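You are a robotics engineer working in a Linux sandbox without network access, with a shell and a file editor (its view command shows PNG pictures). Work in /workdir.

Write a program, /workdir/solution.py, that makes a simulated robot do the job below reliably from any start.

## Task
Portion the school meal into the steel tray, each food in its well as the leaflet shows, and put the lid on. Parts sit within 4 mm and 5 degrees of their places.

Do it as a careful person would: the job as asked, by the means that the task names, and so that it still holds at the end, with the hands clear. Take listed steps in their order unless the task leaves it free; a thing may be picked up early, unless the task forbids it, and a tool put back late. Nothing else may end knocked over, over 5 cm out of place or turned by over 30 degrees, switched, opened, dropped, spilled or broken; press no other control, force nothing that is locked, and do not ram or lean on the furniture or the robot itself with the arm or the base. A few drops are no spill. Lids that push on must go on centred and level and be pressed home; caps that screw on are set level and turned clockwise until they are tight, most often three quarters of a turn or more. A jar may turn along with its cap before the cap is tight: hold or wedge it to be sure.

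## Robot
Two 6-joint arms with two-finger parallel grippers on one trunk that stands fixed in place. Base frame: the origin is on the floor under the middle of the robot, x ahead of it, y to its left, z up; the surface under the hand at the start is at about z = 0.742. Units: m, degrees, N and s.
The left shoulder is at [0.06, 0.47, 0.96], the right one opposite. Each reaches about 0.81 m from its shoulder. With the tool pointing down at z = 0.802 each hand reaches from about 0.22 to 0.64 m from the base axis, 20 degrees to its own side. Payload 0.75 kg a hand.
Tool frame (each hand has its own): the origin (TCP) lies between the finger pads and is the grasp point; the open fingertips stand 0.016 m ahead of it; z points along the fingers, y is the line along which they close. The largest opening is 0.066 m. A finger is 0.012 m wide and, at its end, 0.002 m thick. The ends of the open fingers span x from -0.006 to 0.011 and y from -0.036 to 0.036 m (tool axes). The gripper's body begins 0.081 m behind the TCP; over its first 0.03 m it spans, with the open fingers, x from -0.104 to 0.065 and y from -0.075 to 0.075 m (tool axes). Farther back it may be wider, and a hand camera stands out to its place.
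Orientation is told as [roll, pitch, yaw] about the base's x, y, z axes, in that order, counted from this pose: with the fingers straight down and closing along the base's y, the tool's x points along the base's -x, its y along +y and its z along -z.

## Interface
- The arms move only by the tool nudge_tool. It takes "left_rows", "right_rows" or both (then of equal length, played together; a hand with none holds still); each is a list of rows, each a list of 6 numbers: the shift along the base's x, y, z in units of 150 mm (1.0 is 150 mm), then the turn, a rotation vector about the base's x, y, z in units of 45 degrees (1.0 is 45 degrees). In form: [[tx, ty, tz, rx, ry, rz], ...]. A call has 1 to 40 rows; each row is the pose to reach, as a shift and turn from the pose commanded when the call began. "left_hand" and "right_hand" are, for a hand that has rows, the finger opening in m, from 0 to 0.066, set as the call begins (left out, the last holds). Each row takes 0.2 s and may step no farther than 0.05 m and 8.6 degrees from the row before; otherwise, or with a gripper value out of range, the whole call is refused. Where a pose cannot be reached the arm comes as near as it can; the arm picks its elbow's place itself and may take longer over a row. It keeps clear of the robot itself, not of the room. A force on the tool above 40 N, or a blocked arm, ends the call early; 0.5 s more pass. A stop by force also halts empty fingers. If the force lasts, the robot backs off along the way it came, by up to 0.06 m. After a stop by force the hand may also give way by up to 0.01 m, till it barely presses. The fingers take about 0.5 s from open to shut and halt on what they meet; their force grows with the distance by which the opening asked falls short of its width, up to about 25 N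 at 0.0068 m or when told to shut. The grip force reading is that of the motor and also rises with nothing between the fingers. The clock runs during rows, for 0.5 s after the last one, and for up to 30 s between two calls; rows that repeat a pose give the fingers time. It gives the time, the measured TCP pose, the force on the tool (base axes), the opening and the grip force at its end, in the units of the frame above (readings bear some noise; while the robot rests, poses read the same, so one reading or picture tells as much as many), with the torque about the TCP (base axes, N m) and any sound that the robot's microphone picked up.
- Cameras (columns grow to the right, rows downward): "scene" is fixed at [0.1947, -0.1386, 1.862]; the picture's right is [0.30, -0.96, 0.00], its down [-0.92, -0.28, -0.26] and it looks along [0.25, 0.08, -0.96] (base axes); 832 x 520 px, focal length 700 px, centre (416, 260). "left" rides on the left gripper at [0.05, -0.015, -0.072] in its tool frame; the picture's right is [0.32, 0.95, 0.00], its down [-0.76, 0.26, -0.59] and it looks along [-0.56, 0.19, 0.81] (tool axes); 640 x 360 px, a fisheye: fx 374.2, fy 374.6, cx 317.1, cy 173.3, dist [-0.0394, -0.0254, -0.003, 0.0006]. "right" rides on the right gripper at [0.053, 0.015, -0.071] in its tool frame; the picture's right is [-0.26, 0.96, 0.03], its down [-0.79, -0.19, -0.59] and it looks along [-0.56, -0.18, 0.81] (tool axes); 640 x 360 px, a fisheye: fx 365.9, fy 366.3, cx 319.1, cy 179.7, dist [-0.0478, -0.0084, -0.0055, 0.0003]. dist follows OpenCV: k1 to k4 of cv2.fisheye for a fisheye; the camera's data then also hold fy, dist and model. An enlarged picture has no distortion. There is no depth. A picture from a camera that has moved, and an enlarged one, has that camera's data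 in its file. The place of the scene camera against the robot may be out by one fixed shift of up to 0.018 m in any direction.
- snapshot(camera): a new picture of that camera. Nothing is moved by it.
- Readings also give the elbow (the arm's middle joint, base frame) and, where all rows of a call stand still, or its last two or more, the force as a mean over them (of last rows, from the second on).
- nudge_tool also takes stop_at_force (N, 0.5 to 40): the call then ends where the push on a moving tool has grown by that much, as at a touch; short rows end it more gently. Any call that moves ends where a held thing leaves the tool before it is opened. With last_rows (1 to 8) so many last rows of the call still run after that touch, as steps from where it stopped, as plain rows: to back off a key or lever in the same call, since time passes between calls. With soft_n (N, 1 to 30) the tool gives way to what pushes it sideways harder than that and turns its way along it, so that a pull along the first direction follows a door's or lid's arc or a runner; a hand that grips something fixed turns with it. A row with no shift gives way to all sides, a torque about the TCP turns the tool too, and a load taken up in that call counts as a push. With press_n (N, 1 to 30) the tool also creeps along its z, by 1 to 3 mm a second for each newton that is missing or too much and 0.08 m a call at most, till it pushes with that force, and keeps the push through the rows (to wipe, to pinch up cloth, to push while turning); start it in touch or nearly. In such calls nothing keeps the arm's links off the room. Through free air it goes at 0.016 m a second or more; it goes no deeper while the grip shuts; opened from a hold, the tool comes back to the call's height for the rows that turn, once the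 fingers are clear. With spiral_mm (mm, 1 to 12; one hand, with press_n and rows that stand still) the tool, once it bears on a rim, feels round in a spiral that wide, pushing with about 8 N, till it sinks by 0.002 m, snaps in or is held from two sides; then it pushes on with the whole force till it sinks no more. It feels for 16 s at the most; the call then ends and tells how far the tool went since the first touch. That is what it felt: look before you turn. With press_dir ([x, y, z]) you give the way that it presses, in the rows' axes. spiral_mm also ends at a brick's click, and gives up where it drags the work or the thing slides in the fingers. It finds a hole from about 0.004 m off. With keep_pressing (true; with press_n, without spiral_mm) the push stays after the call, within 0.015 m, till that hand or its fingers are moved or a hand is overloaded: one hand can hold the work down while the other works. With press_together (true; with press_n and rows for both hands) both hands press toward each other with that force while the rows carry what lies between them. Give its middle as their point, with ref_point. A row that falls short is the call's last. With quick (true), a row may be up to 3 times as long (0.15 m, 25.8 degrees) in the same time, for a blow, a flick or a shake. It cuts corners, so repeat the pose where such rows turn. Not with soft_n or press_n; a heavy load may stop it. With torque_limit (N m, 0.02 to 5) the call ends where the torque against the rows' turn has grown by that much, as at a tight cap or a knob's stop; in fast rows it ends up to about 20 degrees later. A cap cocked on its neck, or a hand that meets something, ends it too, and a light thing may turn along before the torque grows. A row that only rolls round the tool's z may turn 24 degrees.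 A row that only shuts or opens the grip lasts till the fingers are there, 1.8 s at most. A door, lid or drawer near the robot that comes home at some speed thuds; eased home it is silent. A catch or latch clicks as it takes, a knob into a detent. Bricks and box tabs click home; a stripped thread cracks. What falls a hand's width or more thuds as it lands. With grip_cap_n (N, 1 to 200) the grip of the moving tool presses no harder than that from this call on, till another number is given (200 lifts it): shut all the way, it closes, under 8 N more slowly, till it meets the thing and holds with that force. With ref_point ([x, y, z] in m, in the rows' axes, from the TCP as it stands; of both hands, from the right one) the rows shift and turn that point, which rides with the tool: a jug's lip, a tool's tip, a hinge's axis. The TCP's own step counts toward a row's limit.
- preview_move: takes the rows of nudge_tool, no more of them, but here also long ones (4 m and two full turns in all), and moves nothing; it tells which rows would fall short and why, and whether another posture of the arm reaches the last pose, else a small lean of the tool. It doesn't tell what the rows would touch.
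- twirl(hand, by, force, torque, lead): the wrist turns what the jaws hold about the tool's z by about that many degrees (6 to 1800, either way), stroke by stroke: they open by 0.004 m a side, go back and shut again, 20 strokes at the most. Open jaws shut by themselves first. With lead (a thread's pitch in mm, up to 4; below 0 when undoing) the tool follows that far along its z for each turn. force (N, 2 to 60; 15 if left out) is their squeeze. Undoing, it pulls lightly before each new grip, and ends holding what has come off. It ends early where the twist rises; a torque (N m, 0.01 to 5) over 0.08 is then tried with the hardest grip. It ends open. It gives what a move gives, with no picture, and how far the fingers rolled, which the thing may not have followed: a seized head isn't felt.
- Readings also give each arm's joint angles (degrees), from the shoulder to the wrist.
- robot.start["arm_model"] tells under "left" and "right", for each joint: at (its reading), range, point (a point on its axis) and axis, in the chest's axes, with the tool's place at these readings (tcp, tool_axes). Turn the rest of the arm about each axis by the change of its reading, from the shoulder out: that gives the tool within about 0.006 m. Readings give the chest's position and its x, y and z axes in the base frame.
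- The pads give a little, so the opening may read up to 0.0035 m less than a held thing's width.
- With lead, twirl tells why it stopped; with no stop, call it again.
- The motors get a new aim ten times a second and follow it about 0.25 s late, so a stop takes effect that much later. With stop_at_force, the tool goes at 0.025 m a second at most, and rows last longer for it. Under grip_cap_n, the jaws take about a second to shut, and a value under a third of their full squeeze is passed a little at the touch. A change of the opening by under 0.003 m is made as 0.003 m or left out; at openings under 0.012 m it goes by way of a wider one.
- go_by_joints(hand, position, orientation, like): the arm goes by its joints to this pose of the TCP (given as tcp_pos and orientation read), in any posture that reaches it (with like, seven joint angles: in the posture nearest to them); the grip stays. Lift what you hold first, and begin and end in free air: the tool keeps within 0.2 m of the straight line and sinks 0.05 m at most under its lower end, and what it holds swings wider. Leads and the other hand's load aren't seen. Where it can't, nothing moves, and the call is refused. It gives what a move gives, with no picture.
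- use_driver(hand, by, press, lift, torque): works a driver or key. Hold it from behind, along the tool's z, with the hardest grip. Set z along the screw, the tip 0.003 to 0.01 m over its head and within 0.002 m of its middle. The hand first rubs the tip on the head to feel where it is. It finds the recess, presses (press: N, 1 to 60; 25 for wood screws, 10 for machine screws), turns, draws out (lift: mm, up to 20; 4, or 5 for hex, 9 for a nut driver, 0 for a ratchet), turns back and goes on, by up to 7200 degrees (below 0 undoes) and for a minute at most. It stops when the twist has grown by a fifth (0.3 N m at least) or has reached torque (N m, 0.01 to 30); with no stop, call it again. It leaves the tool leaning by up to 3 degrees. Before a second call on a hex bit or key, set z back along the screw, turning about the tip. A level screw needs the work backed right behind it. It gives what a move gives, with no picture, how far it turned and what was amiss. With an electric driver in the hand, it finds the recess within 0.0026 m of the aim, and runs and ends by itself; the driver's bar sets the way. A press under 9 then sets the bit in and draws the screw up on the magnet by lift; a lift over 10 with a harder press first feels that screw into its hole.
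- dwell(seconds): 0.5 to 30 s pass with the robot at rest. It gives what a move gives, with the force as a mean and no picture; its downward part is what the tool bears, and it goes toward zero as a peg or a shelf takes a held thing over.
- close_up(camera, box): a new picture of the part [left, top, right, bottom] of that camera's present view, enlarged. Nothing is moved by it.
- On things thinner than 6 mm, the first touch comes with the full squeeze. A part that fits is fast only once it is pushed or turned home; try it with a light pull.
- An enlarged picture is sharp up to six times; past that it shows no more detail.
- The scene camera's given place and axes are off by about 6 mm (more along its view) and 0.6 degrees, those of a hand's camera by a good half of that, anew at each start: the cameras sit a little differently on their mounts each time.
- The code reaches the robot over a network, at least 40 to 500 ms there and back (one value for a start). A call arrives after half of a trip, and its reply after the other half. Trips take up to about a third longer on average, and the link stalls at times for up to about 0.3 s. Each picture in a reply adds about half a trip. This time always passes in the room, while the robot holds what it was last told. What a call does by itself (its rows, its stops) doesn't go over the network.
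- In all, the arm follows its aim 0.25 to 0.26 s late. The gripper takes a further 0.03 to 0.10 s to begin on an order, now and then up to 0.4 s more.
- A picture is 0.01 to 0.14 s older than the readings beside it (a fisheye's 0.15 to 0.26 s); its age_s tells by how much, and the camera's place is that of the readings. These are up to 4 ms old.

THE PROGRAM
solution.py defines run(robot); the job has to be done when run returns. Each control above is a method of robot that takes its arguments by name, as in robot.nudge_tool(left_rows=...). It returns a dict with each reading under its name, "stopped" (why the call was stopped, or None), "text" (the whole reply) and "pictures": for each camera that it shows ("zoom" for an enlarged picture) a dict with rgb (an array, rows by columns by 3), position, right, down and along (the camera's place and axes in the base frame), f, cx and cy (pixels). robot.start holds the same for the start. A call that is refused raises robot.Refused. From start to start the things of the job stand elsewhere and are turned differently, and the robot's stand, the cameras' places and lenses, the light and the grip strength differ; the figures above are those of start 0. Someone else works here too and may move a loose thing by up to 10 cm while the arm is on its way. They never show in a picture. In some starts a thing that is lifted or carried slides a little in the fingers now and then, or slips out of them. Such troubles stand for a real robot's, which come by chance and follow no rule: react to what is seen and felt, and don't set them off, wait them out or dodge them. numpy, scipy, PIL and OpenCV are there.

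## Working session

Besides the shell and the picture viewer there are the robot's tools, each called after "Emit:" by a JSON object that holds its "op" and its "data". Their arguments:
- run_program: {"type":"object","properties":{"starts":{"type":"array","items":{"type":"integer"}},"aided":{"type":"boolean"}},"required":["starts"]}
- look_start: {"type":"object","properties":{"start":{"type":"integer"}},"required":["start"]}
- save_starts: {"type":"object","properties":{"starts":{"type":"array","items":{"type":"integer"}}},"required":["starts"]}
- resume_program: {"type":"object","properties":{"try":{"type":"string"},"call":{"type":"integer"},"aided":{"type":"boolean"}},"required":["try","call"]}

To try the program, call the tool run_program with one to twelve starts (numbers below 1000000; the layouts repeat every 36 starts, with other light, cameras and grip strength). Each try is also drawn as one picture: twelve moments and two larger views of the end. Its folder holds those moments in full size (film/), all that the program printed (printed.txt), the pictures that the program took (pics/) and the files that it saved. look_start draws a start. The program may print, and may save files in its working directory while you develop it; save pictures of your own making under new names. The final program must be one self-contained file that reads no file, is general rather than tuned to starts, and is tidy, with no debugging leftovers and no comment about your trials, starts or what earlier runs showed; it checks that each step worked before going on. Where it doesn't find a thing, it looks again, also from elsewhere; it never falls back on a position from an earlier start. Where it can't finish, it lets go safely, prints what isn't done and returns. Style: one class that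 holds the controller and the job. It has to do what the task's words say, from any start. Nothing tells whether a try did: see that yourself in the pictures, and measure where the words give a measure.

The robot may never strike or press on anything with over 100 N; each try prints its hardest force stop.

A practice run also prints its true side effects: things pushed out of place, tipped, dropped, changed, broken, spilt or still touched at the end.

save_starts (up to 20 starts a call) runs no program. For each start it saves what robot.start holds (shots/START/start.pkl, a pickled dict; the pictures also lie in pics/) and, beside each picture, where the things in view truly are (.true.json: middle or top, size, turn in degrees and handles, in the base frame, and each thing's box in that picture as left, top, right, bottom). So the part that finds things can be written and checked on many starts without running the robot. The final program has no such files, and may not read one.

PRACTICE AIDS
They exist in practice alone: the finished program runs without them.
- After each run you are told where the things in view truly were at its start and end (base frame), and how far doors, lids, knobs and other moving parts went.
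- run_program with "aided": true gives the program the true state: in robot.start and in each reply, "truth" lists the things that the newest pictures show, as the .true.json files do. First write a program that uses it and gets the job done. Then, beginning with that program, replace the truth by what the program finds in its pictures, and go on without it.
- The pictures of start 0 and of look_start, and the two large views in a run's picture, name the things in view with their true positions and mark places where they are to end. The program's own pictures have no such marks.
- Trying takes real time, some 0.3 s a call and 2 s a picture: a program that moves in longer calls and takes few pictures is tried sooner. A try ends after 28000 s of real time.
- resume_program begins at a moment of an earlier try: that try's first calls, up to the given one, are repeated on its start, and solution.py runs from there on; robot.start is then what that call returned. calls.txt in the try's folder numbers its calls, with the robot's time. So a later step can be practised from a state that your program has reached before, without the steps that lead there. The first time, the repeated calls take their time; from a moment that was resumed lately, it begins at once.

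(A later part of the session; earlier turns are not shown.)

```bash
cd /workdir; cat src/c_plan.py src/d_class.py
```

```text
# ---------------------------------------------------------------------------------- planning

# The leaflet's steps in their order: each food with the place of its foot in the tray.
MENU = [('rice', 51.5, -42.4, 0), ('rice', 4.6, -42.4, 0), ('rice', 98.3, -42.4, 0),
        ('corn', -85.8, 49.4, 0), ('drumstick', 87.8, 49.2, 0),
        ('melon', -80.8, -41.9, 0), ('tempeh', 0.5, 49.5, 0), ('tempeh', 0.5, 49.5, 16)]
# The holds on each food: where the pads bear (x and z), the hand's yaw, the width, and a cost.
HOLDS = {'rice': [(0, 20, 0, 45.5, 0)], 'corn': [(0, 21, 0, 47, 0)],
         'tempeh': [(0, 9.5, 0, 38.5, 0), (0, 12, 0, 38.5, 14)],
         'drumstick': [(-14, 16.5, yaw, 45, 0) for yaw in (0, 180)],
         'melon': [(-1.5, 14.5, yaw, 42.5, 0) for yaw in (0, 180)]
         + [(-1.5, 14.5, yaw, 58.5, 12) for yaw in (90, 270)]}
GENTLE, EMPTY = 5, 0.02  # the grip on food in newtons; the opening under which none is held
MAP_CORNER, MAP_CELLS = np.array([-0.2, -1.2]), (1300, 2100)  # the map has cells of 1 mm
MARGINS = (-2, 0, 1, 2, 4, 7)
CROWDING = np.array([np.inf, 45, 25, 15, 8, 3, 0])  # cost by the number of margins that are kept
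AWKWARD = 60  # the cost of a move above which it pays to shift other things first
TRAY_TURNS, PAN_TURNS = np.arange(-120, 121, 10), np.arange(-24, 25, 12)
TRUNK = np.transpose(grid((-0.2, 0.188), (-0.6, 0.6), [0.87]))
# The lid is taken from the side, one finger over and one under it.
SIDEWAYS = turn('y', 90) @ turn('z', 90)
BITE, DROOP, SKIRT, OVERSHOOT = 0.046, 4.0, 0.006, 0.005
# Pitches of the hand to choose from, open and shut on the lid: for taking it and for leaving it.
TAKING, LEAVING = np.array([[18, 8], [30, 14], [42, 20]]), np.array([[36, 14], [30, 11], [42, 20]])


def cheapest(ways):
    return min(ways, key=lambda way: way.cost, default=SimpleNamespace(cost=np.inf))


def hand_points(opening):
    """Points on the fingers, and a little outside the gripper's rail, housing, camera and wrist."""
    depths = np.r_[0:0.051:0.005, 0.06, 0.075]
    blocks = [((-0.033, 0.033), np.linspace(-0.08, 0.08, 5), (-0.093, -0.135)),
              ((-0.13, -0.1, -0.065), (-0.04, 0.04), (-0.1, -0.17)),
              ((0.05, 0.08), (-0.04, 0.04), (-0.07, -0.12)),
              ((-0.04, 0.04), (-0.04, 0.04), (-0.2, -0.25))]
    return np.vstack([finger_points(opening, side, depths) for side in (-1, 1)]
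                     + [np.transpose(grid(*block)) for block in blocks])


def food_grips(food):
    """Hand poses on a food, in rows that are alike by its symmetry, with each row's width and cost."""
    hold, lean, cant = grid(range(len(HOLDS[food.kind])), np.arange(-48, 49, 6), (-6, 0, 6))
    x, z, yaw, width, cost = np.array(HOLDS[food.kind])[hold].T
    size = food.scale / 1000
    grips = (level(x * size, 0, z * size, yaw) @ TOOL_DOWN @ turn('x', cant) @ turn('y', lean)
             @ shift(z=0.0055))
    return (turn('z', np.arange(0, 360, PERIOD[food.kind])) @ grips[:, None], size * width[:, None],
            cost + (lean / 10) ** 2 + (lean / 24) ** 4 + 3 * np.abs(cant))


def vessel_grips(vessel):
    """Hand poses that pinch the tray's rim or dividers, or the pan's wall, and their costs."""
    if vessel.kind == 'tray':
        spots = np.array([(x, DIVIDER, 0) for x in (0, 0.02, 0.075, 0.1)]
                         + [(x, 0.045, 90) for x in (-0.137, -0.0447, 0.0447, 0.137)]
                         + [(x, -0.044, 90) for x in (-0.137, 0.137)]
                         + [(0, 0.098, 0), (0, -0.098, 0)])
        height, cant = RIM - 0.016, 0
    else:
        along = np.linspace(-0.1, 0.1, 7)
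        spots = np.array([spot for a in along for s in (-1, 1)
                          for spot in ((a * 1.15, s * 0.134, 90 + 90 * s), (s * 0.149, a, 90 * s))])
        height, cant = 0.01, 20
    spot, flip, lean = grid(range(len(spots)), (0, 180), np.arange(-40, 41, 10))
    x, y, yaw = spots[spot].T
    return (level(x * vessel.scale, y * vessel.scale, height * vessel.scale, yaw) @ turn('x', cant)
            @ TOOL_DOWN @ turn('y', lean) @ turn('z', flip)), (lean / 10) ** 2


def lid_grips(lid):
    """Ways to take the lid, each with a frame on its edge whose x points inward."""
    side, along, heading, roll = grid((0, 90, 180, 270), np.linspace(-0.1, 0.1, 11),
                                      np.arange(-30, 31, 15), (0, 180))
    depth, length = half_size(lid)[np.array([side // 90 % 2, 1 - side // 90 % 2])]
    lever = along * np.cos(np.radians(heading)) + depth * np.sin(np.radians(heading))
    return [SimpleNamespace(edge=turn('z', side[i]) @ shift(-depth[i], along[i]), across=2 * depth[i],
                            heading=heading[i], roll=roll[i],
                            cost=(heading[i] / 8) ** 2 + (lever[i] / 0.012) ** 2)
            for i in np.flatnonzero((np.abs(lever) < 0.05) & (np.abs(along) < length - 0.045))]


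def at_edge(grip, x, z, pitch, opening=WIDE):
    """The hand's pose in the frame of the lid's edge, with its lower fingertip at x and z."""
    return (turn('z', grip.heading) @ shift(x, 0, z) @ turn('y', pitch) @ shift(z=opening / 2)
            @ SIDEWAYS @ turn('z', grip.roll))


def taking_lid(grip, pitches):
    """Hand poses in the lid's frame: before its edge, under it, and bearing it."""
    slope, _ = np.radians(pitches)
    return grip.edge @ at_edge(
        grip, np.array([-0.03, BITE * np.cos(slope), BITE]),
        np.array([-0.01, -0.004 - BITE * np.sin(slope), 0.0028 * pitches[1] - 0.014]), pitches[[0, 0, 1]])


def holding_lid(grip):
    """The pose of the shut hand in the lid's frame."""
    return grip.edge @ at_edge(grip, BITE, 0.004, -DROOP, 0.009)


def hinged(grip, pitches):
    """The lid's pose relative to its seat, when it leans on the rim opposite the grip."""
    hinge = grip.edge @ shift(grip.across - 0.005, 0, SKIRT)
    return shift(z=-0.004) @ hinge @ turn('y', pitches[1] + DROOP) @ inv(hinge)


def leaving_lid(grip, pitches):
    """Hand poses in the frame of the lid's seat: holding it hinged up, lowering it, and clear."""
    lowered = at_edge(grip, BITE * np.cos(np.radians(pitches[0])) - 0.004, SKIRT + 0.011, pitches[0])
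    return np.array([hinged(grip, pitches) @ holding_lid(grip), grip.edge @ lowered,
                     grip.edge @ shift(-0.06) @ lowered])


def underside(thing, part=1.0):
    """Points all over a thing's foot."""
    x, y = grid(*[np.linspace(-part, part, int(h / 0.012) + 2) * h for h in half_size(thing)[:2]])
    return carry(thing.pose, np.c_[x, y, 0 * x])


def rim_of(vessel):
    """Points round a vessel, in its own frame."""
    foot = carry(inv(vessel.pose), underside(vessel))
    sides = np.sum(np.abs(foot[:, :2]) > 0.99 * half_size(vessel)[:2], 1, keepdims=True)
    return (foot * np.where(sides == 2, 0.96, 1))[sides[:, 0] > 0]


def stretch(hand, wrists, spare=0.0):
    """The cost of having the wrist at these points; infinite where it can't also rise from there."""
    span = spare + np.maximum(*[norm(wrists + [0, 0, up] - SHOULDER[hand], axis=-1) for up in (0, 0.06)])
    roomy = norm((wrists - SHOULDER[hand])[..., :2], axis=-1) > 0.15 + spare
    return np.where(roomy & (span < 0.6), 600 * np.maximum(span - 0.589, 0), np.inf)


def wrist_of(poses):
    return (poses @ inv(TIP) @ shift(z=-WRIST))[..., :3, 3]


def cells(points):
    index = np.clip((points[..., :2] - MAP_CORNER) * 1000 + 0.5, 0, np.subtract(MAP_CELLS, 1))
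    return tuple(np.moveaxis(index.astype(np.int32), -1, 0))


def paint(chart, points, value):
    cv2.fillConvexPoly(chart, cv2.convexHull(np.c_[cells(points)[::-1]]), value)


def grown(chart, cell_count):
    """A map with its high parts widened, or narrowed for a count below zero."""
    brush = cv2.getStructuringElement(cv2.MORPH_ELLIPSE, (2 * abs(cell_count) + 1,) * 2)
    return (cv2.dilate if cell_count > 0 else cv2.erode)(chart, brush)


def relief(table, things):
    """A map of heights in millimetres, with these things standing on a table of that height."""
    chart = np.full(MAP_CELLS, table, np.int16)
    for thing in things:
        layers = [body(thing)]
        for depth in np.linspace(0, 1, 10) if thing.kind in ('tray', 'pan') else ():
            if thing.kind == 'tray':
                inset, z = 1000 * WELL_TAPER * depth, 1000 * (RIM + (WELL_FLOOR - RIM) * depth)
                hollows = [ring(a - inset, b - inset, r - inset, z, x, y) for a, b, r, x, y in WELLS]
            else:
                inset, z = 6 + 14 * depth, 1000 * (PAN_RIM + (PAN_FLOOR - PAN_RIM) * depth)
                hollows = [ring(160 - inset, 145 - inset, 29 - inset, z)]
            layers += [carry(thing.pose, hollow * thing.scale) for hollow in hollows]
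        for points in layers:
            paint(chart, points, int(1000 * points[:, 2].max()))
    return chart


def crowding(charts, poses, openings):
    """The cost of each hand pose by how close it comes to things, given a map for each margin."""
    shut, spread = hand_points(0), hand_points(1) - hand_points(0)
    costs = np.zeros(len(poses))
    for part in np.array_split(np.arange(len(poses)), len(poses) // 2000 + 1):
        points = carry(poses[part], shut + spread * openings[part, None, None])
        where, heights = cells(points), 1000 * points[..., 2]
        costs[part] = CROWDING[sum(np.all(heights > chart[where], -1) for chart in charts)]
    return costs


def map_table(views, height, things):
    """Maps of the table top and of the ground's height, on which all unknown things count as tall."""
    half = np.array(MAP_CELLS) / 2000
    plan = plan_view([without(view, things) for view in views], (*MAP_CORNER + half, height), half,
                     0.005)
    known = np.zeros(MAP_CELLS, np.uint8)
    for thing in things:
        paint(known, body(thing), 1)
    green = cv2.resize(evidence(plan, 'table'), MAP_CELLS[::-1])
    parts = ndimage.label(grown(grown((green > 0.6).astype(np.uint8) | grown(known, 25), -15), 15))[0]
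    top = np.zeros(MAP_CELLS, np.uint8)
    bare = (parts == parts[cells(things[0].pose[:3, 3])]) & (green > 0.6)
    cv2.fillConvexPoly(top, cv2.convexHull(cv2.findNonZero(bare.astype(np.uint8))), 1)
    behind = np.maximum.accumulate(top) & (np.arange(MAP_CELLS[1]) > cells(SHOULDER['right'])[1])
    clutter = grown(grown((top | behind) & (green < 0.35) & (grown(known, 15) == 0), -25), 33)
    ground = int(1000 * height) + 300 * clutter.astype(np.int16)
    paint(ground, TRUNK, int(1000 * TRUNK[0, 2]))
    return top, ground

class MealPacker:
    """Controller and job. A step that can't be done raises RuntimeError."""

    def __init__(self, robot):
        self.robot = robot
        self.reading = robot.start
        self.errors = np.zeros(len(ERROR_SIZE))
        self.aim = {hand: self.read_tcp(hand) for hand in HANDS}
        self.bias = {hand: np.zeros(6) for hand in HANDS}
        self.mount = {hand: inv(self.aim[hand]) @ self.stated_pose(robot.start['pictures'][hand])
                      for hand in HANDS}
        self.gain = {camera: np.ones(3) for camera in HANDS + ('scene',)}
        self.tray = self.pan = self.pan_home = self.lid = None
        self.table_top = self.ground = self.charts = self.skyline = None
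        self.foods = []

    # -------------------------------------------------------------------------------- moving

    def read_tcp(self, hand):
        spin = Rotation.from_euler('xyz', self.reading[hand + '_orientation'], degrees=True)
        return frame(self.reading[hand + '_tcp_pos'], spin) @ TOOL_DOWN

    def flipped(self, hand):
        return self.reading[hand + '_joint angles'][5] < 0

    def joints(self, hand):
        return inverse(hand, self.read_tcp(hand), self.flipped(hand))

    def gap(self, hand):
        return self.reading[hand + '_finger_gap']

    def arm_errors(self, hand):
        """An arm's joint offsets, the move that sets its base right, and its camera's displacement."""
        offsets, base, camera = self.errors[:-6].reshape(2, 3, 6)[HANDS.index(hand)]
        return offsets, displaced(shift(*SHOULDER[hand]), base) @ shift(*-SHOULDER[hand]), camera

    def pose(self, hand, joints=None):
        """Where the hand truly is, now or at these joint readings."""
        offsets, base, _ = self.arm_errors(hand)
        joints = self.joints(hand) if joints is None else joints
        return base @ forward(hand, joints + offsets) @ TIP

    def joints_for(self, hand, pose, flipped=False):
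        offsets, base, _ = self.arm_errors(hand)
        return inverse(hand, inv(base) @ pose @ inv(TIP), flipped, 0.6035) - offsets

    def jump(self, hand, joints):
        """Goes to a posture by the joints, after which the commanded pose is known exactly."""
        tcp = forward(hand, joints)
        angles = Rotation.from_matrix((tcp @ TOOL_DOWN)[:3, :3]).as_euler('xyz', degrees=True)
        self.reading = self.robot.go_by_joints(
            hand=hand, position=tcp[:3, 3].tolist(), orientation=angles.tolist(),
            like=np.insert(joints, 2, 0).tolist())
        self.aim[hand] = tcp

    def send(self, hand, aims, opening=None, hold=0, **options):
        """Commands these TCP poses in turn and holds the last for so many rows."""
        path, last = [], self.aim[hand]
        for aim in aims:
            step = difference(last, aim)
            path += between(last, aim, int(max(norm(step[:3]) / 0.048, norm(step[3:]) / 8.2)) + 1)
            last = aim
        path += [last] * hold
        if opening is not None:
            options[hand + '_hand'] = float(np.clip(opening, 0, WIDE))
        for first in range(0, len(path), 40):
            part = path[first:first + 40]
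            rows = [difference(self.aim[hand], p) / np.repeat([0.15, 45], 3) for p in part]
            options[hand + '_rows'] = np.array(rows).tolist()
            self.reading = self.robot.nudge_tool(**options)
            self.aim[hand] = part[-1]
            if self.reading['stopped'] or 'out of reach' in self.reading['text']:
                self.aim[hand] = self.read_tcp(hand)
                raise RuntimeError(self.reading['stopped'] or f'the {hand} arm fell short')

    def swing(self, hand, joints, **options):
        """Moves through free air, all joints turning evenly."""
        start = inverse(hand, self.aim[hand], self.flipped(hand))
        end = joints + joint_lag(joints)[0] + self.bias[hand]
        poses = forward(hand, np.linspace(start, end, 21))
        steps = np.array([difference(a, b) for a, b in zip(poses, poses[1:])])
        longest = max(norm(steps[:, :3], axis=1).max() / 0.046, norm(steps[:, 3:], axis=1).max() / 8)
        self.send(hand, forward(hand, np.linspace(start, end, int(20 * longest) + 2)[1:]), **options)

    def track(self, hand, goals, step):
        """Joint angles along straight lines through the goals; None if the arm can't follow them."""
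        poses = [self.pose(hand)]
        for goal in goals:
            change = difference(poses[-1], goal)
            count = int(max(norm(change[:3]), norm(change[3:]) / 300) / step) + 1
            poses += between(poses[-1], goal, count)
        path = self.joints_for(hand, np.array(poses), self.flipped(hand))
        steady = np.abs(np.diff(path, axis=0)).max() < 40
        return path if steady and in_range(path, -JOINT_RESERVE).all() else None

    def glide(self, hand, *goals, step=0.012, hold=1, **options):
        """Moves in straight lines through the goals, leading each joint by its lag on the way."""
        path = self.track(hand, goals, step)
        if path is None:
            raise RuntimeError(f'the {hand} arm has no way to its goal')
        side, aims = np.zeros(6), []
        for before, joints in zip(path, path[1:]):
            side = np.clip(side + (joints - before) / 0.1, -1, 1)
            sag, friction = joint_lag(joints)
            aims.append(joints + sag + side * friction)
        aims += [aims[-1], path[-1] + sag]
        self.send(hand, forward(hand, aims + self.bias[hand]), hold=hold, **options)

    def settle(self, hand, goal, within=0.001, tries=5, **options):
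        """Glides to a pose in free air and corrects till the readings agree with it.

        Height counts for less than place, and small corrections are left to the wrist."""
        aim, weights, bias = goal, np.array([1, 1, 0.5]), self.bias[hand]
        for _ in range(tries):
            self.glide(hand, aim, **options)
            pose = self.pose(hand)
            error = difference(pose, goal)
            size = max(norm(weights * error[:3]), norm(error[3:]) / 1800)
            if size > 0.012:
                raise RuntimeError(f'the {hand} hand did not arrive')
            miss = self.joints_for(hand, aim, self.flipped(hand)) - self.joints(hand)
            self.bias[hand] = np.clip(self.bias[hand] + 0.25 * miss, bias - 0.3, bias + 0.3)
            if size < within:
                break
            lever = pose[:3, 3] - wrist_of(pose)
            left = lever / weights ** 2 * (lever @ error[:3]) / np.sum((lever / weights) ** 2)
            spin = np.degrees(np.cross(lever, error[:3] - left)) + lever * (lever @ error[3:])
            swivel = np.r_[error[:3] - left, spin / (lever @ lever)]
            by_wrist = norm(weights * left) < 0.8 * within and norm(swivel[3:] - error[3:]) < 1.2
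            aim = displaced(pose, swivel) if by_wrist else goal
        self.tally.append((_ + 1, *error)) #DEV

    def arch(self, hand, end, load=None, margin=0.018, straight=False):
        """Poses that lead over everything on the map to a posture, or to just above it."""
        start = self.joints(hand)
        count = int(np.abs(end - start) @ [0.3, 0.2, 0.2, 0.1, 0.1, 0.13]) + 2
        if straight:
            poses = np.array([self.pose(hand)] + between(self.pose(hand), self.pose(hand, end), count))
        else:
            poses = self.pose(hand, np.linspace(start, end, count))
        points = carry(poses, np.vstack([hand_points(WIDE)] + ([underside(load)] if load else [])))
        below = self.skyline[cells(points)] / 1000
        heights = poses[:, 2, 3] + np.maximum(below + margin - points[..., 2], 0).max(1)
        poses[:, 2, 3] = np.minimum(np.maximum.accumulate(heights),
                                    np.maximum.accumulate(heights[::-1])[::-1])
        return poses

    def travel(self, hand, goal, load=None, margin=0.018, flipped=False, **options):
        """Goes over everything on the map to a pose, or to the lowest clear place above it.

        load is the held thing, with its pose in the hand's frame. Where the wrist can't turn on
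        the way, it is turned high above the table."""
        end = self.joints_for(hand, goal, flipped)
        poses = self.arch(hand, end, load, margin)
        if flipped != self.flipped(hand) or self.track(hand, poses, 0.035) is None:
            self.glide(hand, *self.arch(hand, np.r_[ALOFT[:3], self.joints(hand)[3:]], load), step=0.035)
            if flipped != self.flipped(hand):
                side = np.array([1, 1, 1, 1, -1, 1])
                self.swing(hand, ALOFT if flipped else ALOFT * side)
                self.jump(hand, ALOFT * side if flipped else ALOFT)
            self.swing(hand, np.r_[ALOFT[:3], end[3:]], hold=1)
            poses = self.arch(hand, end, load, margin)
        self.glide(hand, *poses, step=0.035, hold=2, **options)

    def set_fingers(self, hand, opening, hold=3, **options):
        self.send(hand, [], opening, hold, **options)

    def park(self, hand):
        if np.abs(self.joints(hand) - PARKED).max() > 5:
            self.travel(hand, self.pose(hand, PARKED), margin=0.04)

    # ------------------------------------------------------------------------------- cameras

    @staticmethod
    def stated_pose(picture):
        axes = np.c_[picture['right'], picture['down'], picture['along']]
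        return frame(picture['position'], Rotation.from_matrix(axes))

    def camera_on_hand(self, hand):
        return inv(TIP) @ displaced(self.mount[hand], self.arm_errors(hand)[2])

    def camera_pose(self, view):
        if view.camera == 'scene':
            return displaced(view.stated, self.errors[-6:])
        return self.pose(view.camera, view.joints) @ self.camera_on_hand(view.camera)

    def limbs(self, hand):
        """Convex bodies round the fingers, gripper, forearm and upper arm."""
        points = hand_points(self.gap(hand))
        fingers = (points[:, 2] > -0.08) & (np.abs(points[:, 0]) < 0.04)
        cube = np.transpose(grid(*[(-0.04, 0.04)] * 3))
        wrist, elbow = wrist_of(self.pose(hand)) + cube, self.reading[hand + '_elbow'] + cube
        return [carry(self.pose(hand), points[fingers]), carry(self.pose(hand), points[~fingers]),
                np.r_[wrist, elbow], np.r_[elbow, SHOULDER[hand] + cube]]

    def picture(self, camera, middle=(0, -0.3), half=1.1):
        """An enlarged picture of a window that is given in tangents from the camera's axis."""
        lens = self.robot.start['pictures'][camera]
        size = np.array(np.shape(lens['rgb'])[1::-1])
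        aspect = size[1] / size[0] if camera == 'scene' else 0.02
        corners = np.array(middle) + np.outer([-half, half], [1, aspect])
        if camera != 'scene':
            tangent = norm(corners, axis=1, keepdims=True)
            corners *= np.arctan(tangent) / tangent
        box = np.sort([lens['cx'], lens['cy']] + lens['f'] * corners, 0)
        extent = np.clip(box[1] - box[0], 24, size)
        first = np.clip(box.mean(0) - extent / 2, 0, size - extent)
        reply = self.robot.close_up(camera=camera, box=[int(b) for b in (*first, *first + extent)])
        shot = reply['pictures']['zoom']
        view = SimpleNamespace(camera=camera, raw=np.asarray(shot['rgb'], np.uint8),
                               stated=self.stated_pose(shot), focal=shot['f'],
                               centre=np.array([shot['cx'], shot['cy']]) - 0.5)
        if camera == 'scene':
            view.limbs = self.limbs('left') + self.limbs('right')
        else:
            view.opening = self.gap(camera)
            view.joints = inverse(camera, view.stated @ inv(self.mount[camera]),
                                  self.flipped(camera))
        return self.develop(view)

    def develop(self, view):
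        """Gives a picture its true pose and colours, and a mask that leaves the robot out."""
        view.pose = self.camera_pose(view)
        view.rgb = (view.raw * self.gain[view.camera]).astype(np.float32)
        view.mask = np.ones(view.raw.shape[:2], np.uint8)
        if view.camera == 'scene':
            for limb in view.limbs:
                blank_out(view, limb)
        else:
            view.hand_pose = self.pose(view.camera, view.joints)
            for side in (-1, 1):
                finger = finger_points(view.opening, side, (0, 0.07, 0.085))
                blank_out(view, carry(view.hand_pose, finger))
            view.mask = cv2.erode(view.mask, np.ones((3, 3)), iterations=int(view.focal / 70))
        return view

    def look(self, camera, target, radius):
        """A picture centred on a point, showing about that radius round it."""
        if camera == 'scene':
            eye = displaced(self.stated_pose(self.robot.start['pictures'][camera]), self.errors[-6:])
        else:
            eye = self.pose(camera) @ self.camera_on_hand(camera)
        local = carry(inv(eye), np.array([target]))[0]
        return self.picture(camera, local[:2] / local[2],
                            min(radius / local[2] * (1.6 if camera == 'scene' else 1.1), 1.2))

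    def viewpoint(self, hand, target, distance, unlike=None):
        """Joint angles that show a point to the hand's camera, beside the fingers and from above."""
        bearing = np.degrees(np.arctan2(*(target - SHOULDER[hand])[1::-1]))
        slant, yaw = grid((0, 12, 24, 36, 48), np.arange(-180, 180, 15))
        poses = (level(*target, bearing) @ turn('y', -slant) @ level(0, 0, distance, yaw)
                 @ TOOL_DOWN @ turn('y', 6) @ shift(*-self.camera_on_hand(hand)[:3, 3]))
        joints = self.joints_for(hand, poses)
        cost = slant + 0.1 * np.abs(joints[:, 3]) + 0.03 * np.abs(joints[:, 5])
        cost += 0.05 * np.abs(joints - self.joints(hand)).max(1)
        if unlike is not None:
            cost += 40 * (np.abs(joints[:, 5] - unlike[5]) < 70)
        usable = (in_range(joints, 3) & (joints[:, 2] > 29) & (joints[:, 4] > 15)
                  & (np.abs(joints[:, 3]) < 100))
        if not usable.any():
            raise RuntimeError(f'the {hand} hand finds no place to look from')
        return joints[np.argmin(np.where(usable, cost, np.inf))]

    def overlook(self, hand, target, radius, distance=0.36, unlike=None):
        self.park(OTHER[hand])
        self.travel(hand, self.pose(hand, self.viewpoint(hand, target, distance, unlike)), margin=0.04)
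        return self.look(hand, target, radius)

    def inspect(self, hand, target, radius):
        """Two pictures from above with the hand turned between them, and one by the scene camera."""
        first = self.overlook(hand, target, radius)
        second = self.overlook(hand, target, radius, unlike=first.joints)
        self.park(hand)
        return [first, second, self.look('scene', target, radius)]

    def scene_pictures(self):
        """The scene camera's whole view, in four enlarged quarters."""
        lens = self.robot.start['pictures']['scene']
        field = np.array([lens['cx'], lens['cy']]) / lens['f']
        return [self.picture('scene', field * quarter, 0.55 * field[0])
                for quarter in product((-0.45, 0.45), repeat=2)]

    # --------------------------------------------------------------------------- calibration

    def calibrate(self):
        """Finds the errors of arms and cameras from features that many pictures have in common."""
        for hand in HANDS:
            self.jump(hand, self.joints(hand))
            self.swing(hand, PARKED)
        views = self.scene_pictures()
        for hand in HANDS:
            for joints in CALIBRATION_POSTURES:
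                self.swing(hand, joints, hold=3, opening=WIDE)
                views.append(self.picture(hand))
            self.swing(hand, PARKED)
        self.solve_errors(views)
        self.balance_colours(views)
        return views

    def solve_errors(self, views):
        matches = self.match_features(views)
        for scale in (0.1, 0.05, 0.03, 0.02, 0.01, 0.006, 0.004, 0.003, 0.002, 0.002, 0.002):
            now, miss, slopes = self.errors, self.ray_misses(views, matches), []
            for nudge in np.diag(ERROR_SIZE):
                self.errors = now + 0.01 * nudge
                slopes.append((self.ray_misses(views, matches) - miss) / 0.01)
            weighted = np.array(slopes) / ((0.002 + scale / 2) * (1 + (miss / scale) ** 2)) ** 2
            step = np.linalg.solve(weighted @ np.transpose(slopes) + np.eye(len(now)),
                                   weighted @ miss + now / ERROR_SIZE)
            self.errors = now - step * ERROR_SIZE
        if np.sum(np.abs(self.ray_misses(views, matches)) < 0.002) < 300:
            raise RuntimeError('the cameras could not be calibrated')

    def balance_colours(self, views):
        """Makes the fingers grey in the hands' pictures, and the scene's colours agree with these."""
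        for hand in HANDS:
            fingers = np.vstack([v.raw[v.mask == 0][::20] for v in views if v.camera == hand]) + 1.0
            self.gain[hand] = 1 / np.median(fingers / fingers.mean(1, keepdims=True), 0)
        self.gain['scene'] = np.ones(3)
        plan = plan_view([self.develop(view) for view in views], *WORK_AREA, 0.01)
        tints, seen = [], True
        for cameras in (HANDS, ('scene',)):
            total = sum(rgb * trust[..., None] for (rgb, trust), view in zip(plan.layers, views)
                        if view.camera in cameras) + 1e-3
            tints.append(total / total.mean(2, keepdims=True))
            seen = seen & (total.min(2) > 10)
        self.gain['scene'] = np.median((tints[0] / tints[1])[seen], 0)
        for view in views:
            self.develop(view)

    @staticmethod
    def match_features(views):
        """Rows of two view numbers and the two rays under which they show the same feature."""
        sift = cv2.SIFT_create(1800, contrastThreshold=0.02, enable_precise_upscale=True)
        found, matches = {}, []
        for i, view in enumerate(views):
            spots, codes = sift.detectAndCompute(cv2.cvtColor(view.raw, cv2.COLOR_RGB2GRAY),
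                                                 view.mask)
            if len(spots) > 10:
                found[i] = (rays(view, np.array([spot.pt for spot in spots])),
                            np.sqrt(codes / codes.sum(1, keepdims=True)))
        for i, j in combinations(found, 2):
            if norm(views[i].pose[:3, 3] - views[j].pose[:3, 3]) < 0.03:
                continue
            distance = 1 - found[i][1] @ found[j][1].T
            nearest = distance.argmin(1)
            best, second = np.partition(distance, 1, axis=1)[:, :2].T
            good = (distance.argmin(0)[nearest] == np.arange(len(best))) & (best < 0.64 * second)
            matches.append(np.c_[np.tile([i, j], (good.sum(), 1)), found[i][0][good],
                                 found[j][0][nearest[good]]])
        return np.vstack(matches)

    def ray_misses(self, views, matches):
        """The angle, in radians, by which each pair of matched rays fails to meet."""
        poses = np.array([self.camera_pose(view) for view in views])
        first, second = poses[matches[:, :2].T.astype(int)]
        a = np.einsum('nij,nj->ni', first[:, :3, :3], matches[:, 2:5])
        b = np.einsum('nij,nj->ni', second[:, :3, :3], matches[:, 5:8])
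        baseline = second[:, :3, 3] - first[:, :3, 3]
        across_a, across_b = np.cross(baseline, a), np.cross(baseline, b)
        return np.sum(across_a * b, 1) / np.sqrt(np.sum(across_a ** 2 + across_b ** 2, 1))
```

```bash
cd /workdir; cat src/e_job.py src/f_slide.py
```

```text
    # ------------------------------------------------------------------------- keeping track

    def chart(self, *left_out):
        """Maps all things but these."""
        things = [self.pan, self.tray] + sorted(self.foods + [self.lid], key=lambda t: t.pose[2, 3])
        chart = relief(self.ground.min(), [thing for thing in things if thing not in left_out])
        self.charts = [grown(np.maximum(chart, self.ground), margin) for margin in MARGINS]
        self.skyline = np.maximum(grown(chart, 18), grown(self.ground, -8))

    def find_vessels(self, views, table=None):
        """Finds lid, tray and pan anywhere on a table of that height, if known, and maps the table."""
        (x, y, z), half = WORK_AREA
        middle, unsure = np.array([x, y, table or z]), 0 if table else 0.01
        lid = locate('lid', [1], views, middle + [0, 0, LID_FOOT], half, (unsure + 0.002, 0.03))
        pan = locate('pan', [0.95, 1.04], views, middle, half, (unsure, 0.04))
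        tray = lid and locate('tray', [lid.scale], views, middle, half, (unsure, 0.02), [lid])
        if not (tray and pan):
            raise RuntimeError('tray, lid and pan were not all found')
        self.lid, self.pan, self.tray = lid, pan, tray
        self.table_top, self.ground = map_table(views, tray.pose[2, 3], [tray, pan, lid])
        self.chart()
        self.say('vessels', *[x for t in (tray, pan, lid) for x in (t.pose[2, 3], t.scale)]) #DEV

    def relocate(self, vessel, pose):
        """Notes a vessel's new pose; the food in it has gone along."""
        spin = yaw_of(inv(vessel.pose) @ pose)
        pose = pose @ turn('z', wrap(spin, PERIOD[vessel.kind]) - spin)
        for food in self.foods:
            if vessel is not self.lid and lies_in(food, vessel):
                food.pose = pose @ inv(vessel.pose) @ food.pose
        vessel.pose = pose
        self.chart()

    def confirm(self, vessel, views=None, hidden_by=(), within=0.005):
        """Makes sure that a vessel has not been moved; gives its pose as the pictures show it."""
        views = views or [self.look('scene', middle_of(vessel), 0.21)]
        seen = fit(vessel, views, (0.004, 0.004, 0.002, 0, 0, 1.5, 0), 0.008,
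                   [*hidden_by, self.lid] if vessel is self.tray else hidden_by)
        self.note(vessel, seen, views) #DEV
        if seen.match < 0.35 or norm((body(seen) - body(vessel))[:, :2], axis=1).mean() > within:
            raise RuntimeError(f'the {vessel.kind} is no longer where it was')
        return seen.pose

    def refind(self, hand, vessel):
        """Measures a vessel afresh, near its last place or else anywhere; gives the pictures."""
        cover = [self.lid] if vessel is self.tray else []
        unsure = (0.003 if vessel is self.lid else 0, 0)
        for _ in range(3):
            views = self.inspect(hand, middle_of(vessel), 0.23)
            foot = vessel.pose[:3, 3]
            found = (locate(vessel.kind, [vessel.scale], views, foot, (0.3, 0.3), unsure, cover)
                     or locate(vessel.kind, [vessel.scale], views + self.scene_pictures(),
                               (*WORK_AREA[0][:2], foot[2]), WORK_AREA[1], unsure, cover))
            if found:
                self.note(vessel, found, None) #DEV
                self.relocate(vessel, found.pose)
                if norm(found.pose[:3, 3] - foot) < 0.04:
                    return views
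        raise RuntimeError(f'the {vessel.kind} was not found')

    def measure(self, food, views, reach=0.006, spread=(0.003, 0.003, 0.0007, 0, 0, 4, 0)):
        """A food as these pictures show it, near its last known pose."""
        def in_front(other, eye):
            return (norm(middle_of(other) - middle_of(food)) > 0.03
                    and norm(middle_of(other) - eye) < norm(middle_of(food) - eye))
        views = [without(view, [f for f in self.foods if in_front(f, view.pose[:3, 3])])
                 for view in views]
        seen = fit(food, views, np.multiply(spread, [1, 1, 1, 1, 1, PERIOD[food.kind] > 15, 1]), reach)
        self.note(food, seen, views) #DEV
        return seen

    def check_served(self, hand, foods):
        """Measures the tray and these foods in it from one place; forgets those that aren't there."""
        view = self.overlook(hand, middle_of(self.tray), 0.2, 0.33)
        seen = self.confirm(self.tray, [view], within=0.008)
        lower = shift(z=self.tray.pose[2, 3] - seen[2, 3])
        self.relocate(self.tray, lower @ seen)
        for food in foods:
            if not any(lies_in(f, food) and f.pose[2, 3] > food.pose[2, 3] for f in self.foods):
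                view = self.look(hand, middle_of(food), 0.08)
                view.pose = lower @ view.pose
                seen = self.measure(food, [view], spread=(0.003, 0.003, 0, 0, 0, 4, 0))
                if seen.match > RECOGNISED:
                    food.pose = seen.pose
                elif seen.seen > 0.6:
                    self.foods.remove(food)

    def missing(self):
        kinds = Counter(kind for kind, *_ in MENU) - Counter(food.kind for food in self.foods)
        return list(kinds.elements())

    def survey(self):
        """Finds the vessels and all the food afresh."""
        self.foods = [food for food in self.foods if lies_in(food, self.tray)]
        self.refind('right', self.lid)
        self.refind('right', self.tray)
        if self.foods:
            self.check_served('right', self.foods[::-1])
        views = self.refind('left', self.pan)
        self.foods += find_foods(self.missing(), self.tray.scale, views,
                                 self.pan.pose[:3, 3] + [0, 0, PAN_FLOOR], (0.19, 0.19), [np.eye(4)])
        self.chart()
        if self.missing():
            raise RuntimeError(f'not found: {", ".join(self.missing())}')

    # ----------------------------------------------------------------------- planning the food

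    def place_of(self, course):
        _, x, y, z = MENU[course]
        return self.tray.pose @ shift(*np.array([x, y, z + 1000 * WELL_FLOOR]) * self.tray.scale / 1000)

    def effort(self, hand, poses, openings, flipped=False):
        """The cost of each hand pose, by the arm's posture and by nearness to things on the map."""
        joints = self.joints_for(hand, poses, flipped)
        cost = stretch(hand, wrist_of(inv(self.arm_errors(hand)[1]) @ poses)) + np.abs(joints[..., 5]) / 200
        able = np.isfinite(cost) & in_range(joints) & (np.abs(joints[..., 4]) > 10)
        cost[able] += crowding(self.charts, poses[able], np.broadcast_to(openings, able.shape)[able])
        return np.where(able, cost, np.inf)

    def transfers(self, hand, food, start, ends):
        """The best way to take a food from a pose to each of several others."""
        grips, widths, cost = food_grips(food)
        openings = widths + 0.005
        taking = cost[:, None] + self.effort(hand, start @ grips, openings)
        rows = np.argsort(taking.min(1))[:70]
        putting = self.effort(hand, np.array(ends)[:, None, None] @ grips[rows], openings[rows])
        ways = []
        for end, costs in zip(ends, putting + taking[rows].min(1)[:, None]):
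            row, last = np.unravel_index(costs.argmin(), costs.shape)
            grip = grips[rows[row], taking[rows[row]].argmin()]
            ways.append(SimpleNamespace(hand=hand, food=food, cost=costs.min(), grip=grip,
                                        width=widths[rows[row], 0],
                                        goal=end @ grips[rows[row], last] @ inv(grip)))
        return ways

    def free_places(self, food):
        """Poses on the pan's floor where a food has room."""
        x, y, yaw = grid(*[np.arange(-0.14, 0.14, 0.007)] * 2, np.arange(0, PERIOD[food.kind], 15))
        poses = self.pan.pose @ level(x, y, PAN_FLOOR, yaw)
        edge = carry(poses, 1.1 * carry(inv(food.pose), body(food))[::3])
        return poses[np.all(np.abs(self.charts[-2][cells(edge)] - 1000 * poses[0, 2, 3]) < 1.5, 1)]

    def plan_move(self, food, place):
        """The next transfer that brings a food to its place: directly, or to a spot in the pan
        from which the right hand can fetch it."""
        self.chart(food)
        ways = [self.transfers(hand, food, food.pose, [place])[0] for hand in HANDS]
        free = self.free_places(food)
        left, right = (norm(free[:, :2, 3] - SHOULDER[hand][:2], axis=1) for hand in HANDS)
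        for hand, remote in zip(HANDS, (np.maximum(left - 0.03, right), np.abs(right - 0.56))):
            if cheapest(ways).cost > (12 if hand == 'left' else AWKWARD):
                handiest = np.argsort(remote)[:40 * PERIOD[food.kind] // 15]
                stops = free[handiest[::max(PERIOD[food.kind] // 51, 1)]]
                for way, onward in zip(self.transfers(hand, food, food.pose, stops),
                                       self.transfers('right', food, place, stops)):
                    way.cost = (0.5 if hand == 'left' else 1) * way.cost + onward.cost + 12
                    ways.append(way)
        return cheapest(ways)

    def plan_room(self, wanted, place):
        """The transfer that best clears another food out of the way of one of those wanted."""
        foods, ways = self.foods, []
        for other in [food for food in foods if lies_in(food, self.pan)]:
            self.foods = [food for food in foods if food is not other]
            then = cheapest([self.plan_move(food, place) for food in wanted if food is not other])
            self.foods = foods
            if np.isfinite(then.cost):
                self.chart(other)
                ends = self.free_places(other)
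                room = np.min([norm((ends - pose)[:, :3, 3], axis=1) for pose in
                               [then.goal, other.pose] + [food.pose for food in foods]], 0)
                for way in self.transfers('left', other, other.pose, ends[np.argsort(-room)[:400:5]]):
                    way.cost = 0.3 * way.cost + then.cost + 15
                    ways.append(way)
        return cheapest(ways)

    # ------------------------------------------------------------------------ moving the food

    def gripped(self, hand, held, reach, spread):
        """A held food as the hand's camera shows it, with its pose in the hand's frame."""
        view = self.look(hand, (self.pose(hand) @ held.pose)[:3, 3] + [0, 0, 0.012], 0.07)
        seen = self.measure(thing_at(held.kind, view.hand_pose @ held.pose, held.scale), [view], reach,
                            spread)
        seen.pose = inv(view.hand_pose) @ seen.pose
        return seen

    def pick(self, way):
        """Grips a food; gives it with its pose in the hand's frame."""
        hand, food = way.hand, way.food
        self.chart()
        self.park(OTHER[hand])
        self.travel(hand, food.pose @ way.grip, opening=WIDE)
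        self.foods.remove(food)
        seen = self.measure(food, [self.look(hand, middle_of(food), 0.07)], 0.008)
        if seen.match < RECOGNISED:
            raise RuntimeError(f'the {food.kind} is no longer where it was')
        food.pose = seen.pose
        self.chart()
        grip = food.pose @ way.grip
        openings = np.minimum(way.width + np.array([0.014, 0.011, 0.008, 0.005]), WIDE)
        costs = np.minimum(crowding(self.charts, np.array([grip] * 4), openings), [400, 300, 200, 100])
        self.settle(hand, shift(z=self.pose(hand)[2, 3] - grip[2, 3] - 0.012) @ grip, 0.0015,
                    opening=openings[np.argmin(costs + [0, 3, 9, 25])])
        self.settle(hand, grip)
        self.set_fingers(hand, 0, hold=7, grip_cap_n=GENTLE)
        self.say('shut', way.width, self.gap(hand), self.reading[hand + '_grip_force'], difference(grip, self.pose(hand))) #DEV
        if abs(self.gap(hand) - way.width) > 0.01:
            raise RuntimeError(f'the {food.kind} is not between the fingers')
        held = thing_at(food.kind, inv(self.pose(hand)) @ food.pose, food.scale)
        held.pose = shift(y=-middle_of(held)[1]) @ held.pose
        seen = self.gripped(hand, held, 0.004, (0.001, 0.001, 0.0003, 0, 0, 2, 0))
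        return seen if seen.match > RECOGNISED else held

    def carry_over(self, hand, held, goal):
        """Brings a held food over its goal; gives its pose in the hand as it is there."""
        self.travel(hand, goal @ inv(held.pose), held)
        vessel = self.tray if lies_in(thing_at(held.kind, goal), self.tray) else self.pan
        self.confirm(vessel, [self.look('scene', middle_of(vessel), 0.21), self.picture(hand)],
                     [thing_at(held.kind, self.pose(hand) @ held.pose, held.scale)])
        for reach in (0.006, 0.02):
            seen = self.gripped(hand, held, reach, np.array([1, 1, 1, 700, 700, 1200, 0]) * reach / 3)
            if seen.match > RECOGNISED and self.gap(hand) > EMPTY:
                return seen
        raise RuntimeError(f'the {held.kind} has slipped')

    def set_down(self, hand, held, goal):
        """Lowers a held food onto its goal and leaves it there."""
        pose = shift(z=0.001) @ goal @ inv(held.pose)
        self.settle(hand, shift(z=self.pose(hand)[2, 3] - pose[2, 3] - 0.012) @ pose, 0.0015)
        self.settle(hand, shift(z=0.01) @ pose, 0.0012)
        self.gripped(hand, held, 0.004, (0.002, 0.002, 0.002, 1, 1, 2, 0)) #DEV
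        self.settle(hand, pose, 0.0008)
        self.say('down', difference(pose, self.pose(hand))) #DEV
        for wider in (0.0032, 0.0038):
            self.set_fingers(hand, self.gap(hand) + wider, hold=2)
        self.foods.append(thing_at(held.kind, goal, held.scale))
        self.chart()
        self.glide(hand, shift(z=0.055) @ pose)
        self.set_fingers(hand, WIDE)

    def transfer(self, way):
        """Moves a food as planned and sees how it lies; if that fails, it goes back where it was."""
        self.say('==', way.food.kind, way.hand, way.cost, 'lean %.0f' % np.degrees(np.arccos(-way.grip[2, 2]))) #DEV
        hand, held = way.hand, self.pick(way)
        try:
            self.set_down(hand, self.carry_over(hand, held, way.goal), way.goal)
        except RuntimeError:
            if EMPTY < self.gap(hand) < way.width + 0.002:
                self.travel(hand, way.food.pose @ inv(held.pose), held)
                self.set_down(hand, held, way.food.pose)
            raise
        food = self.foods[-1]
        if lies_in(food, self.tray):
            self.check_served(hand, [f for f in self.foods if norm(middle_of(f) - middle_of(food)) < 0.06])
        else:
            seen = self.measure(food, [self.look(hand, middle_of(food), 0.08)])
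            food.pose = seen.pose if seen.match > RECOGNISED else food.pose
        if self.missing():
            raise RuntimeError(f'the {self.missing()[0]} does not lie as it was put')

    # ------------------------------------------------------------------ sliding tray and pan

    def slide_paths(self, vessel, yaws, *ignored):
        """Staying put and all clear ways along which a vessel can slide, as rows of poses."""
        self.chart(vessel, *self.foods, *ignored)
        blocked = (grown(self.charts[-1], 5) > self.ground.min()).astype(np.uint8)
        if vessel is self.tray:
            blocked[grown(self.ground, 28) > self.ground.min()] = 1
            paint(blocked, underside(thing_at('pan', self.pan_home, self.pan.scale), 1.05), 1)
        x, y, yaw, late = grid(*[np.arange(-0.24, 0.241, 0.015)] * 2, yaws, (1, 3))
        ends, rim = shift(x, y) @ vessel.pose @ turn('z', yaw), rim_of(vessel)
        clear = (self.table_top[cells(carry(ends, 0.7 * rim))].all(1) & ((late == 1) | (yaw != 0))
                 & ~blocked[cells(carry(ends, rim))].any(1))
        x, y, yaw, late = (a[clear, None] for a in (x, y, yaw, late))
        share = np.linspace(0.125, 1, 8)
        paths = shift(x * share, y * share) @ vessel.pose @ turn('z', yaw * share ** late)
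        paint(blocked, underside(vessel, 1.03), 0)
        return np.r_[[[vessel.pose] * 8], paths[~blocked[cells(carry(paths, rim))].any((1, 2))]]

    def slide_costs(self, vessel, paths):
        """The cost of each path by its length, its turn and how far it ends over the table's edge."""
        change = inv(vessel.pose) @ paths[:, -1]
        borne = self.table_top[cells(carry(paths[:, -1], 0.9 * rim_of(vessel)))].mean(1)
        return 150 * norm(change[:, :3, 3], axis=1) + 0.2 * np.abs(yaw_of(change)) + 100 * (1 - borne)

    def slide_grip(self, vessel, path):
        """Cost, hand and grip of the best way to draw a vessel along a path."""
        grips, cost = vessel_grips(vessel)
        move, arm = difference(vessel.pose, path[-1]), (vessel.pose @ grips - vessel.pose)[:, :3, 3]
        heading = move[:3] / (norm(move[:3]) + 0.01)
        cost = (cost + 300 * norm(np.cross(arm, heading)[:, 2:], axis=1)
                + 5 * abs(move[5]) * norm(arm[:, :2], axis=1) + 150 * np.maximum(-arm @ heading, 0))
        self.chart(vessel)
        ways = []
        for hand in HANDS:
            poses = np.array([vessel.pose, path[3], path[-1]])[:, None] @ grips
            steady = np.abs(np.diff(self.joints_for(hand, poses), axis=0)).max((0, 2)) < 120
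            total = np.where(steady, cost + self.effort(hand, poses, 0.035).max(0), np.inf)
            ways.append((total.min(), hand, grips[total.argmin()]))
        return min(ways, key=lambda way: way[0])

    def slide(self, vessel, path):
        cost, hand, grip = self.slide_grip(vessel, path)
        self.say('slide', vessel.kind, hand, cost, difference(vessel.pose, path[-1]), grip[:3, 3]) #DEV
        self.chart()
        self.park(OTHER[hand])
        self.travel(hand, vessel.pose @ grip, opening=0.035)
        self.confirm(vessel, [self.look('scene', middle_of(vessel), 0.21), self.picture(hand)])
        self.settle(hand, vessel.pose @ grip, 0.002)
        self.set_fingers(hand, 0, hold=4, grip_cap_n=200)
        self.say('pinch', self.gap(hand), self.reading[hand + '_contact_force']) #DEV
        if not 0.001 < self.gap(hand) < 0.025:
            raise RuntimeError(f'the {vessel.kind} is not between the fingers')
        self.glide(hand, *path @ grip, step=0.008)
        self.say('slid', self.gap(hand), self.reading[hand + '_contact_force']) #DEV
        self.set_fingers(hand, 0.035)
        self.glide(hand, shift(z=0.05) @ self.pose(hand))
        self.relocate(vessel, path[-1])

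    def reach_costs(self, food, things, moves):
        """For each hand, the least cost of gripping a food among things, after each move of them all."""
        grips, widths, cost = food_grips(food)
        chart, hands = relief(self.ground.min(), things), (food.pose @ grips).reshape(-1, 4, 4)
        cost = np.repeat(cost, grips.shape[1]) + crowding(
            [grown(chart, margin) for margin in MARGINS], hands, np.repeat(widths + 0.005, grips.shape[1]))
        wrists = carry(moves, wrist_of(hands[cost < 70]))
        return [np.min(stretch(hand, wrists, 0.006) + cost[cost < 70], 1, initial=300) for hand in HANDS]

    def serving_costs(self, poses):
        """For each pose of the tray, the cost to the right hand of filling all its wells."""
        meal = [thing_at(kind, self.place_of(i), self.tray.scale) for i, (kind, *_) in enumerate(MENU)]
        return sum(self.reach_costs(food, [self.tray] + meal[:i], poses @ inv(self.tray.pose))[1]
                   for i, food in enumerate(meal))

    def fetching_costs(self, poses, wanted=()):
        """For each pose of the pan, the cost of getting its food to the right hand."""
        pan = self.pan
        spots = carry(poses, 0.7 * rim_of(pan))
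        left, right = (norm((spots - SHOULDER[hand])[..., :2], axis=2) for hand in HANDS)
        relay = 12 + (np.maximum(np.maximum(left, right).min(1) - 0.585, 0) / 0.009) ** 2
        foods, total = [food for food in self.foods if lies_in(food, pan)], np.zeros(len(poses))
        for food in foods:
            left, right = self.reach_costs(food, [pan] + [f for f in foods if f is not food],
                                           poses @ inv(pan.pose))
            total += np.minimum(right, 0.5 * left + relay) * (1 / len(wanted) if food in wanted else 0.3)
        return total

    def plan_tray(self):
        """The path to a better place for the tray, or None if it is well placed. The place must
        also leave the pan room to come within reach, and the hand room for the lid."""
        tray, home = self.tray, self.tray.pose
        pans = self.slide_paths(self.pan, PAN_TURNS, tray)
        fetching = self.fetching_costs(pans[:, -1]) + self.slide_costs(self.pan, pans)
        rims = carry(pans[:, -1], rim_of(self.pan))
        paths = self.slide_paths(tray, TRAY_TURNS)
        costs = self.serving_costs(paths[:, -1]) + self.slide_costs(tray, paths)
        has_room = np.any(np.abs(paths[1:, -1] - home).max((1, 2)) < 1e-6)
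        costs[0] += -25 if has_room else 60
        best, lowest = 0, np.inf
        self.plan_log = [round(float(costs[0])), len(paths)] #DEV
        for _ in range(40):
            i = costs.argmin()
            if costs[i] + fetching.min() >= lowest - 10:
                break
            pose = paths[i, -1]
            cost = costs[i] + (0.5 * self.slide_grip(tray, paths[i])[0] if i else 0)
            apart = np.any(np.abs(carry(inv(pose), rims)[..., :2]) > half_size(tray)[:2] + 0.016, 2)
            cost += np.min(fetching[apart.all(1)], initial=fetching[0])
            if cost < lowest:
                tray.pose = pose
                cost += np.mean(([way.cost for way in self.lid_ways()] + [150] * 8)[:8])
                tray.pose = home
            if cost < lowest:
                best, lowest = i, cost
                self.plan_log[2:] = [_, round(float(costs[i])), round(float(cost))] #DEV
            change = inv(pose) @ paths[:, -1]
            alike = (norm(change[:, :3, 3], axis=1) < 0.03) & (np.abs(yaw_of(change)) < 15)
            costs[alike if i else 0] = np.inf
        return paths[best] if best else None

    def plan_pan(self, wanted):
        """The path to a place where the pan's food is handier, or None if there is none."""
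        paths = self.slide_paths(self.pan, PAN_TURNS)
        costs = self.fetching_costs(paths[:, -1], wanted) + self.slide_costs(self.pan, paths)
        for i in np.argsort(costs)[:12]:
            if costs[i] < costs[0] - 6 and np.isfinite(self.slide_grip(self.pan, paths[i])[0]):
                return paths[i]
        return None
```

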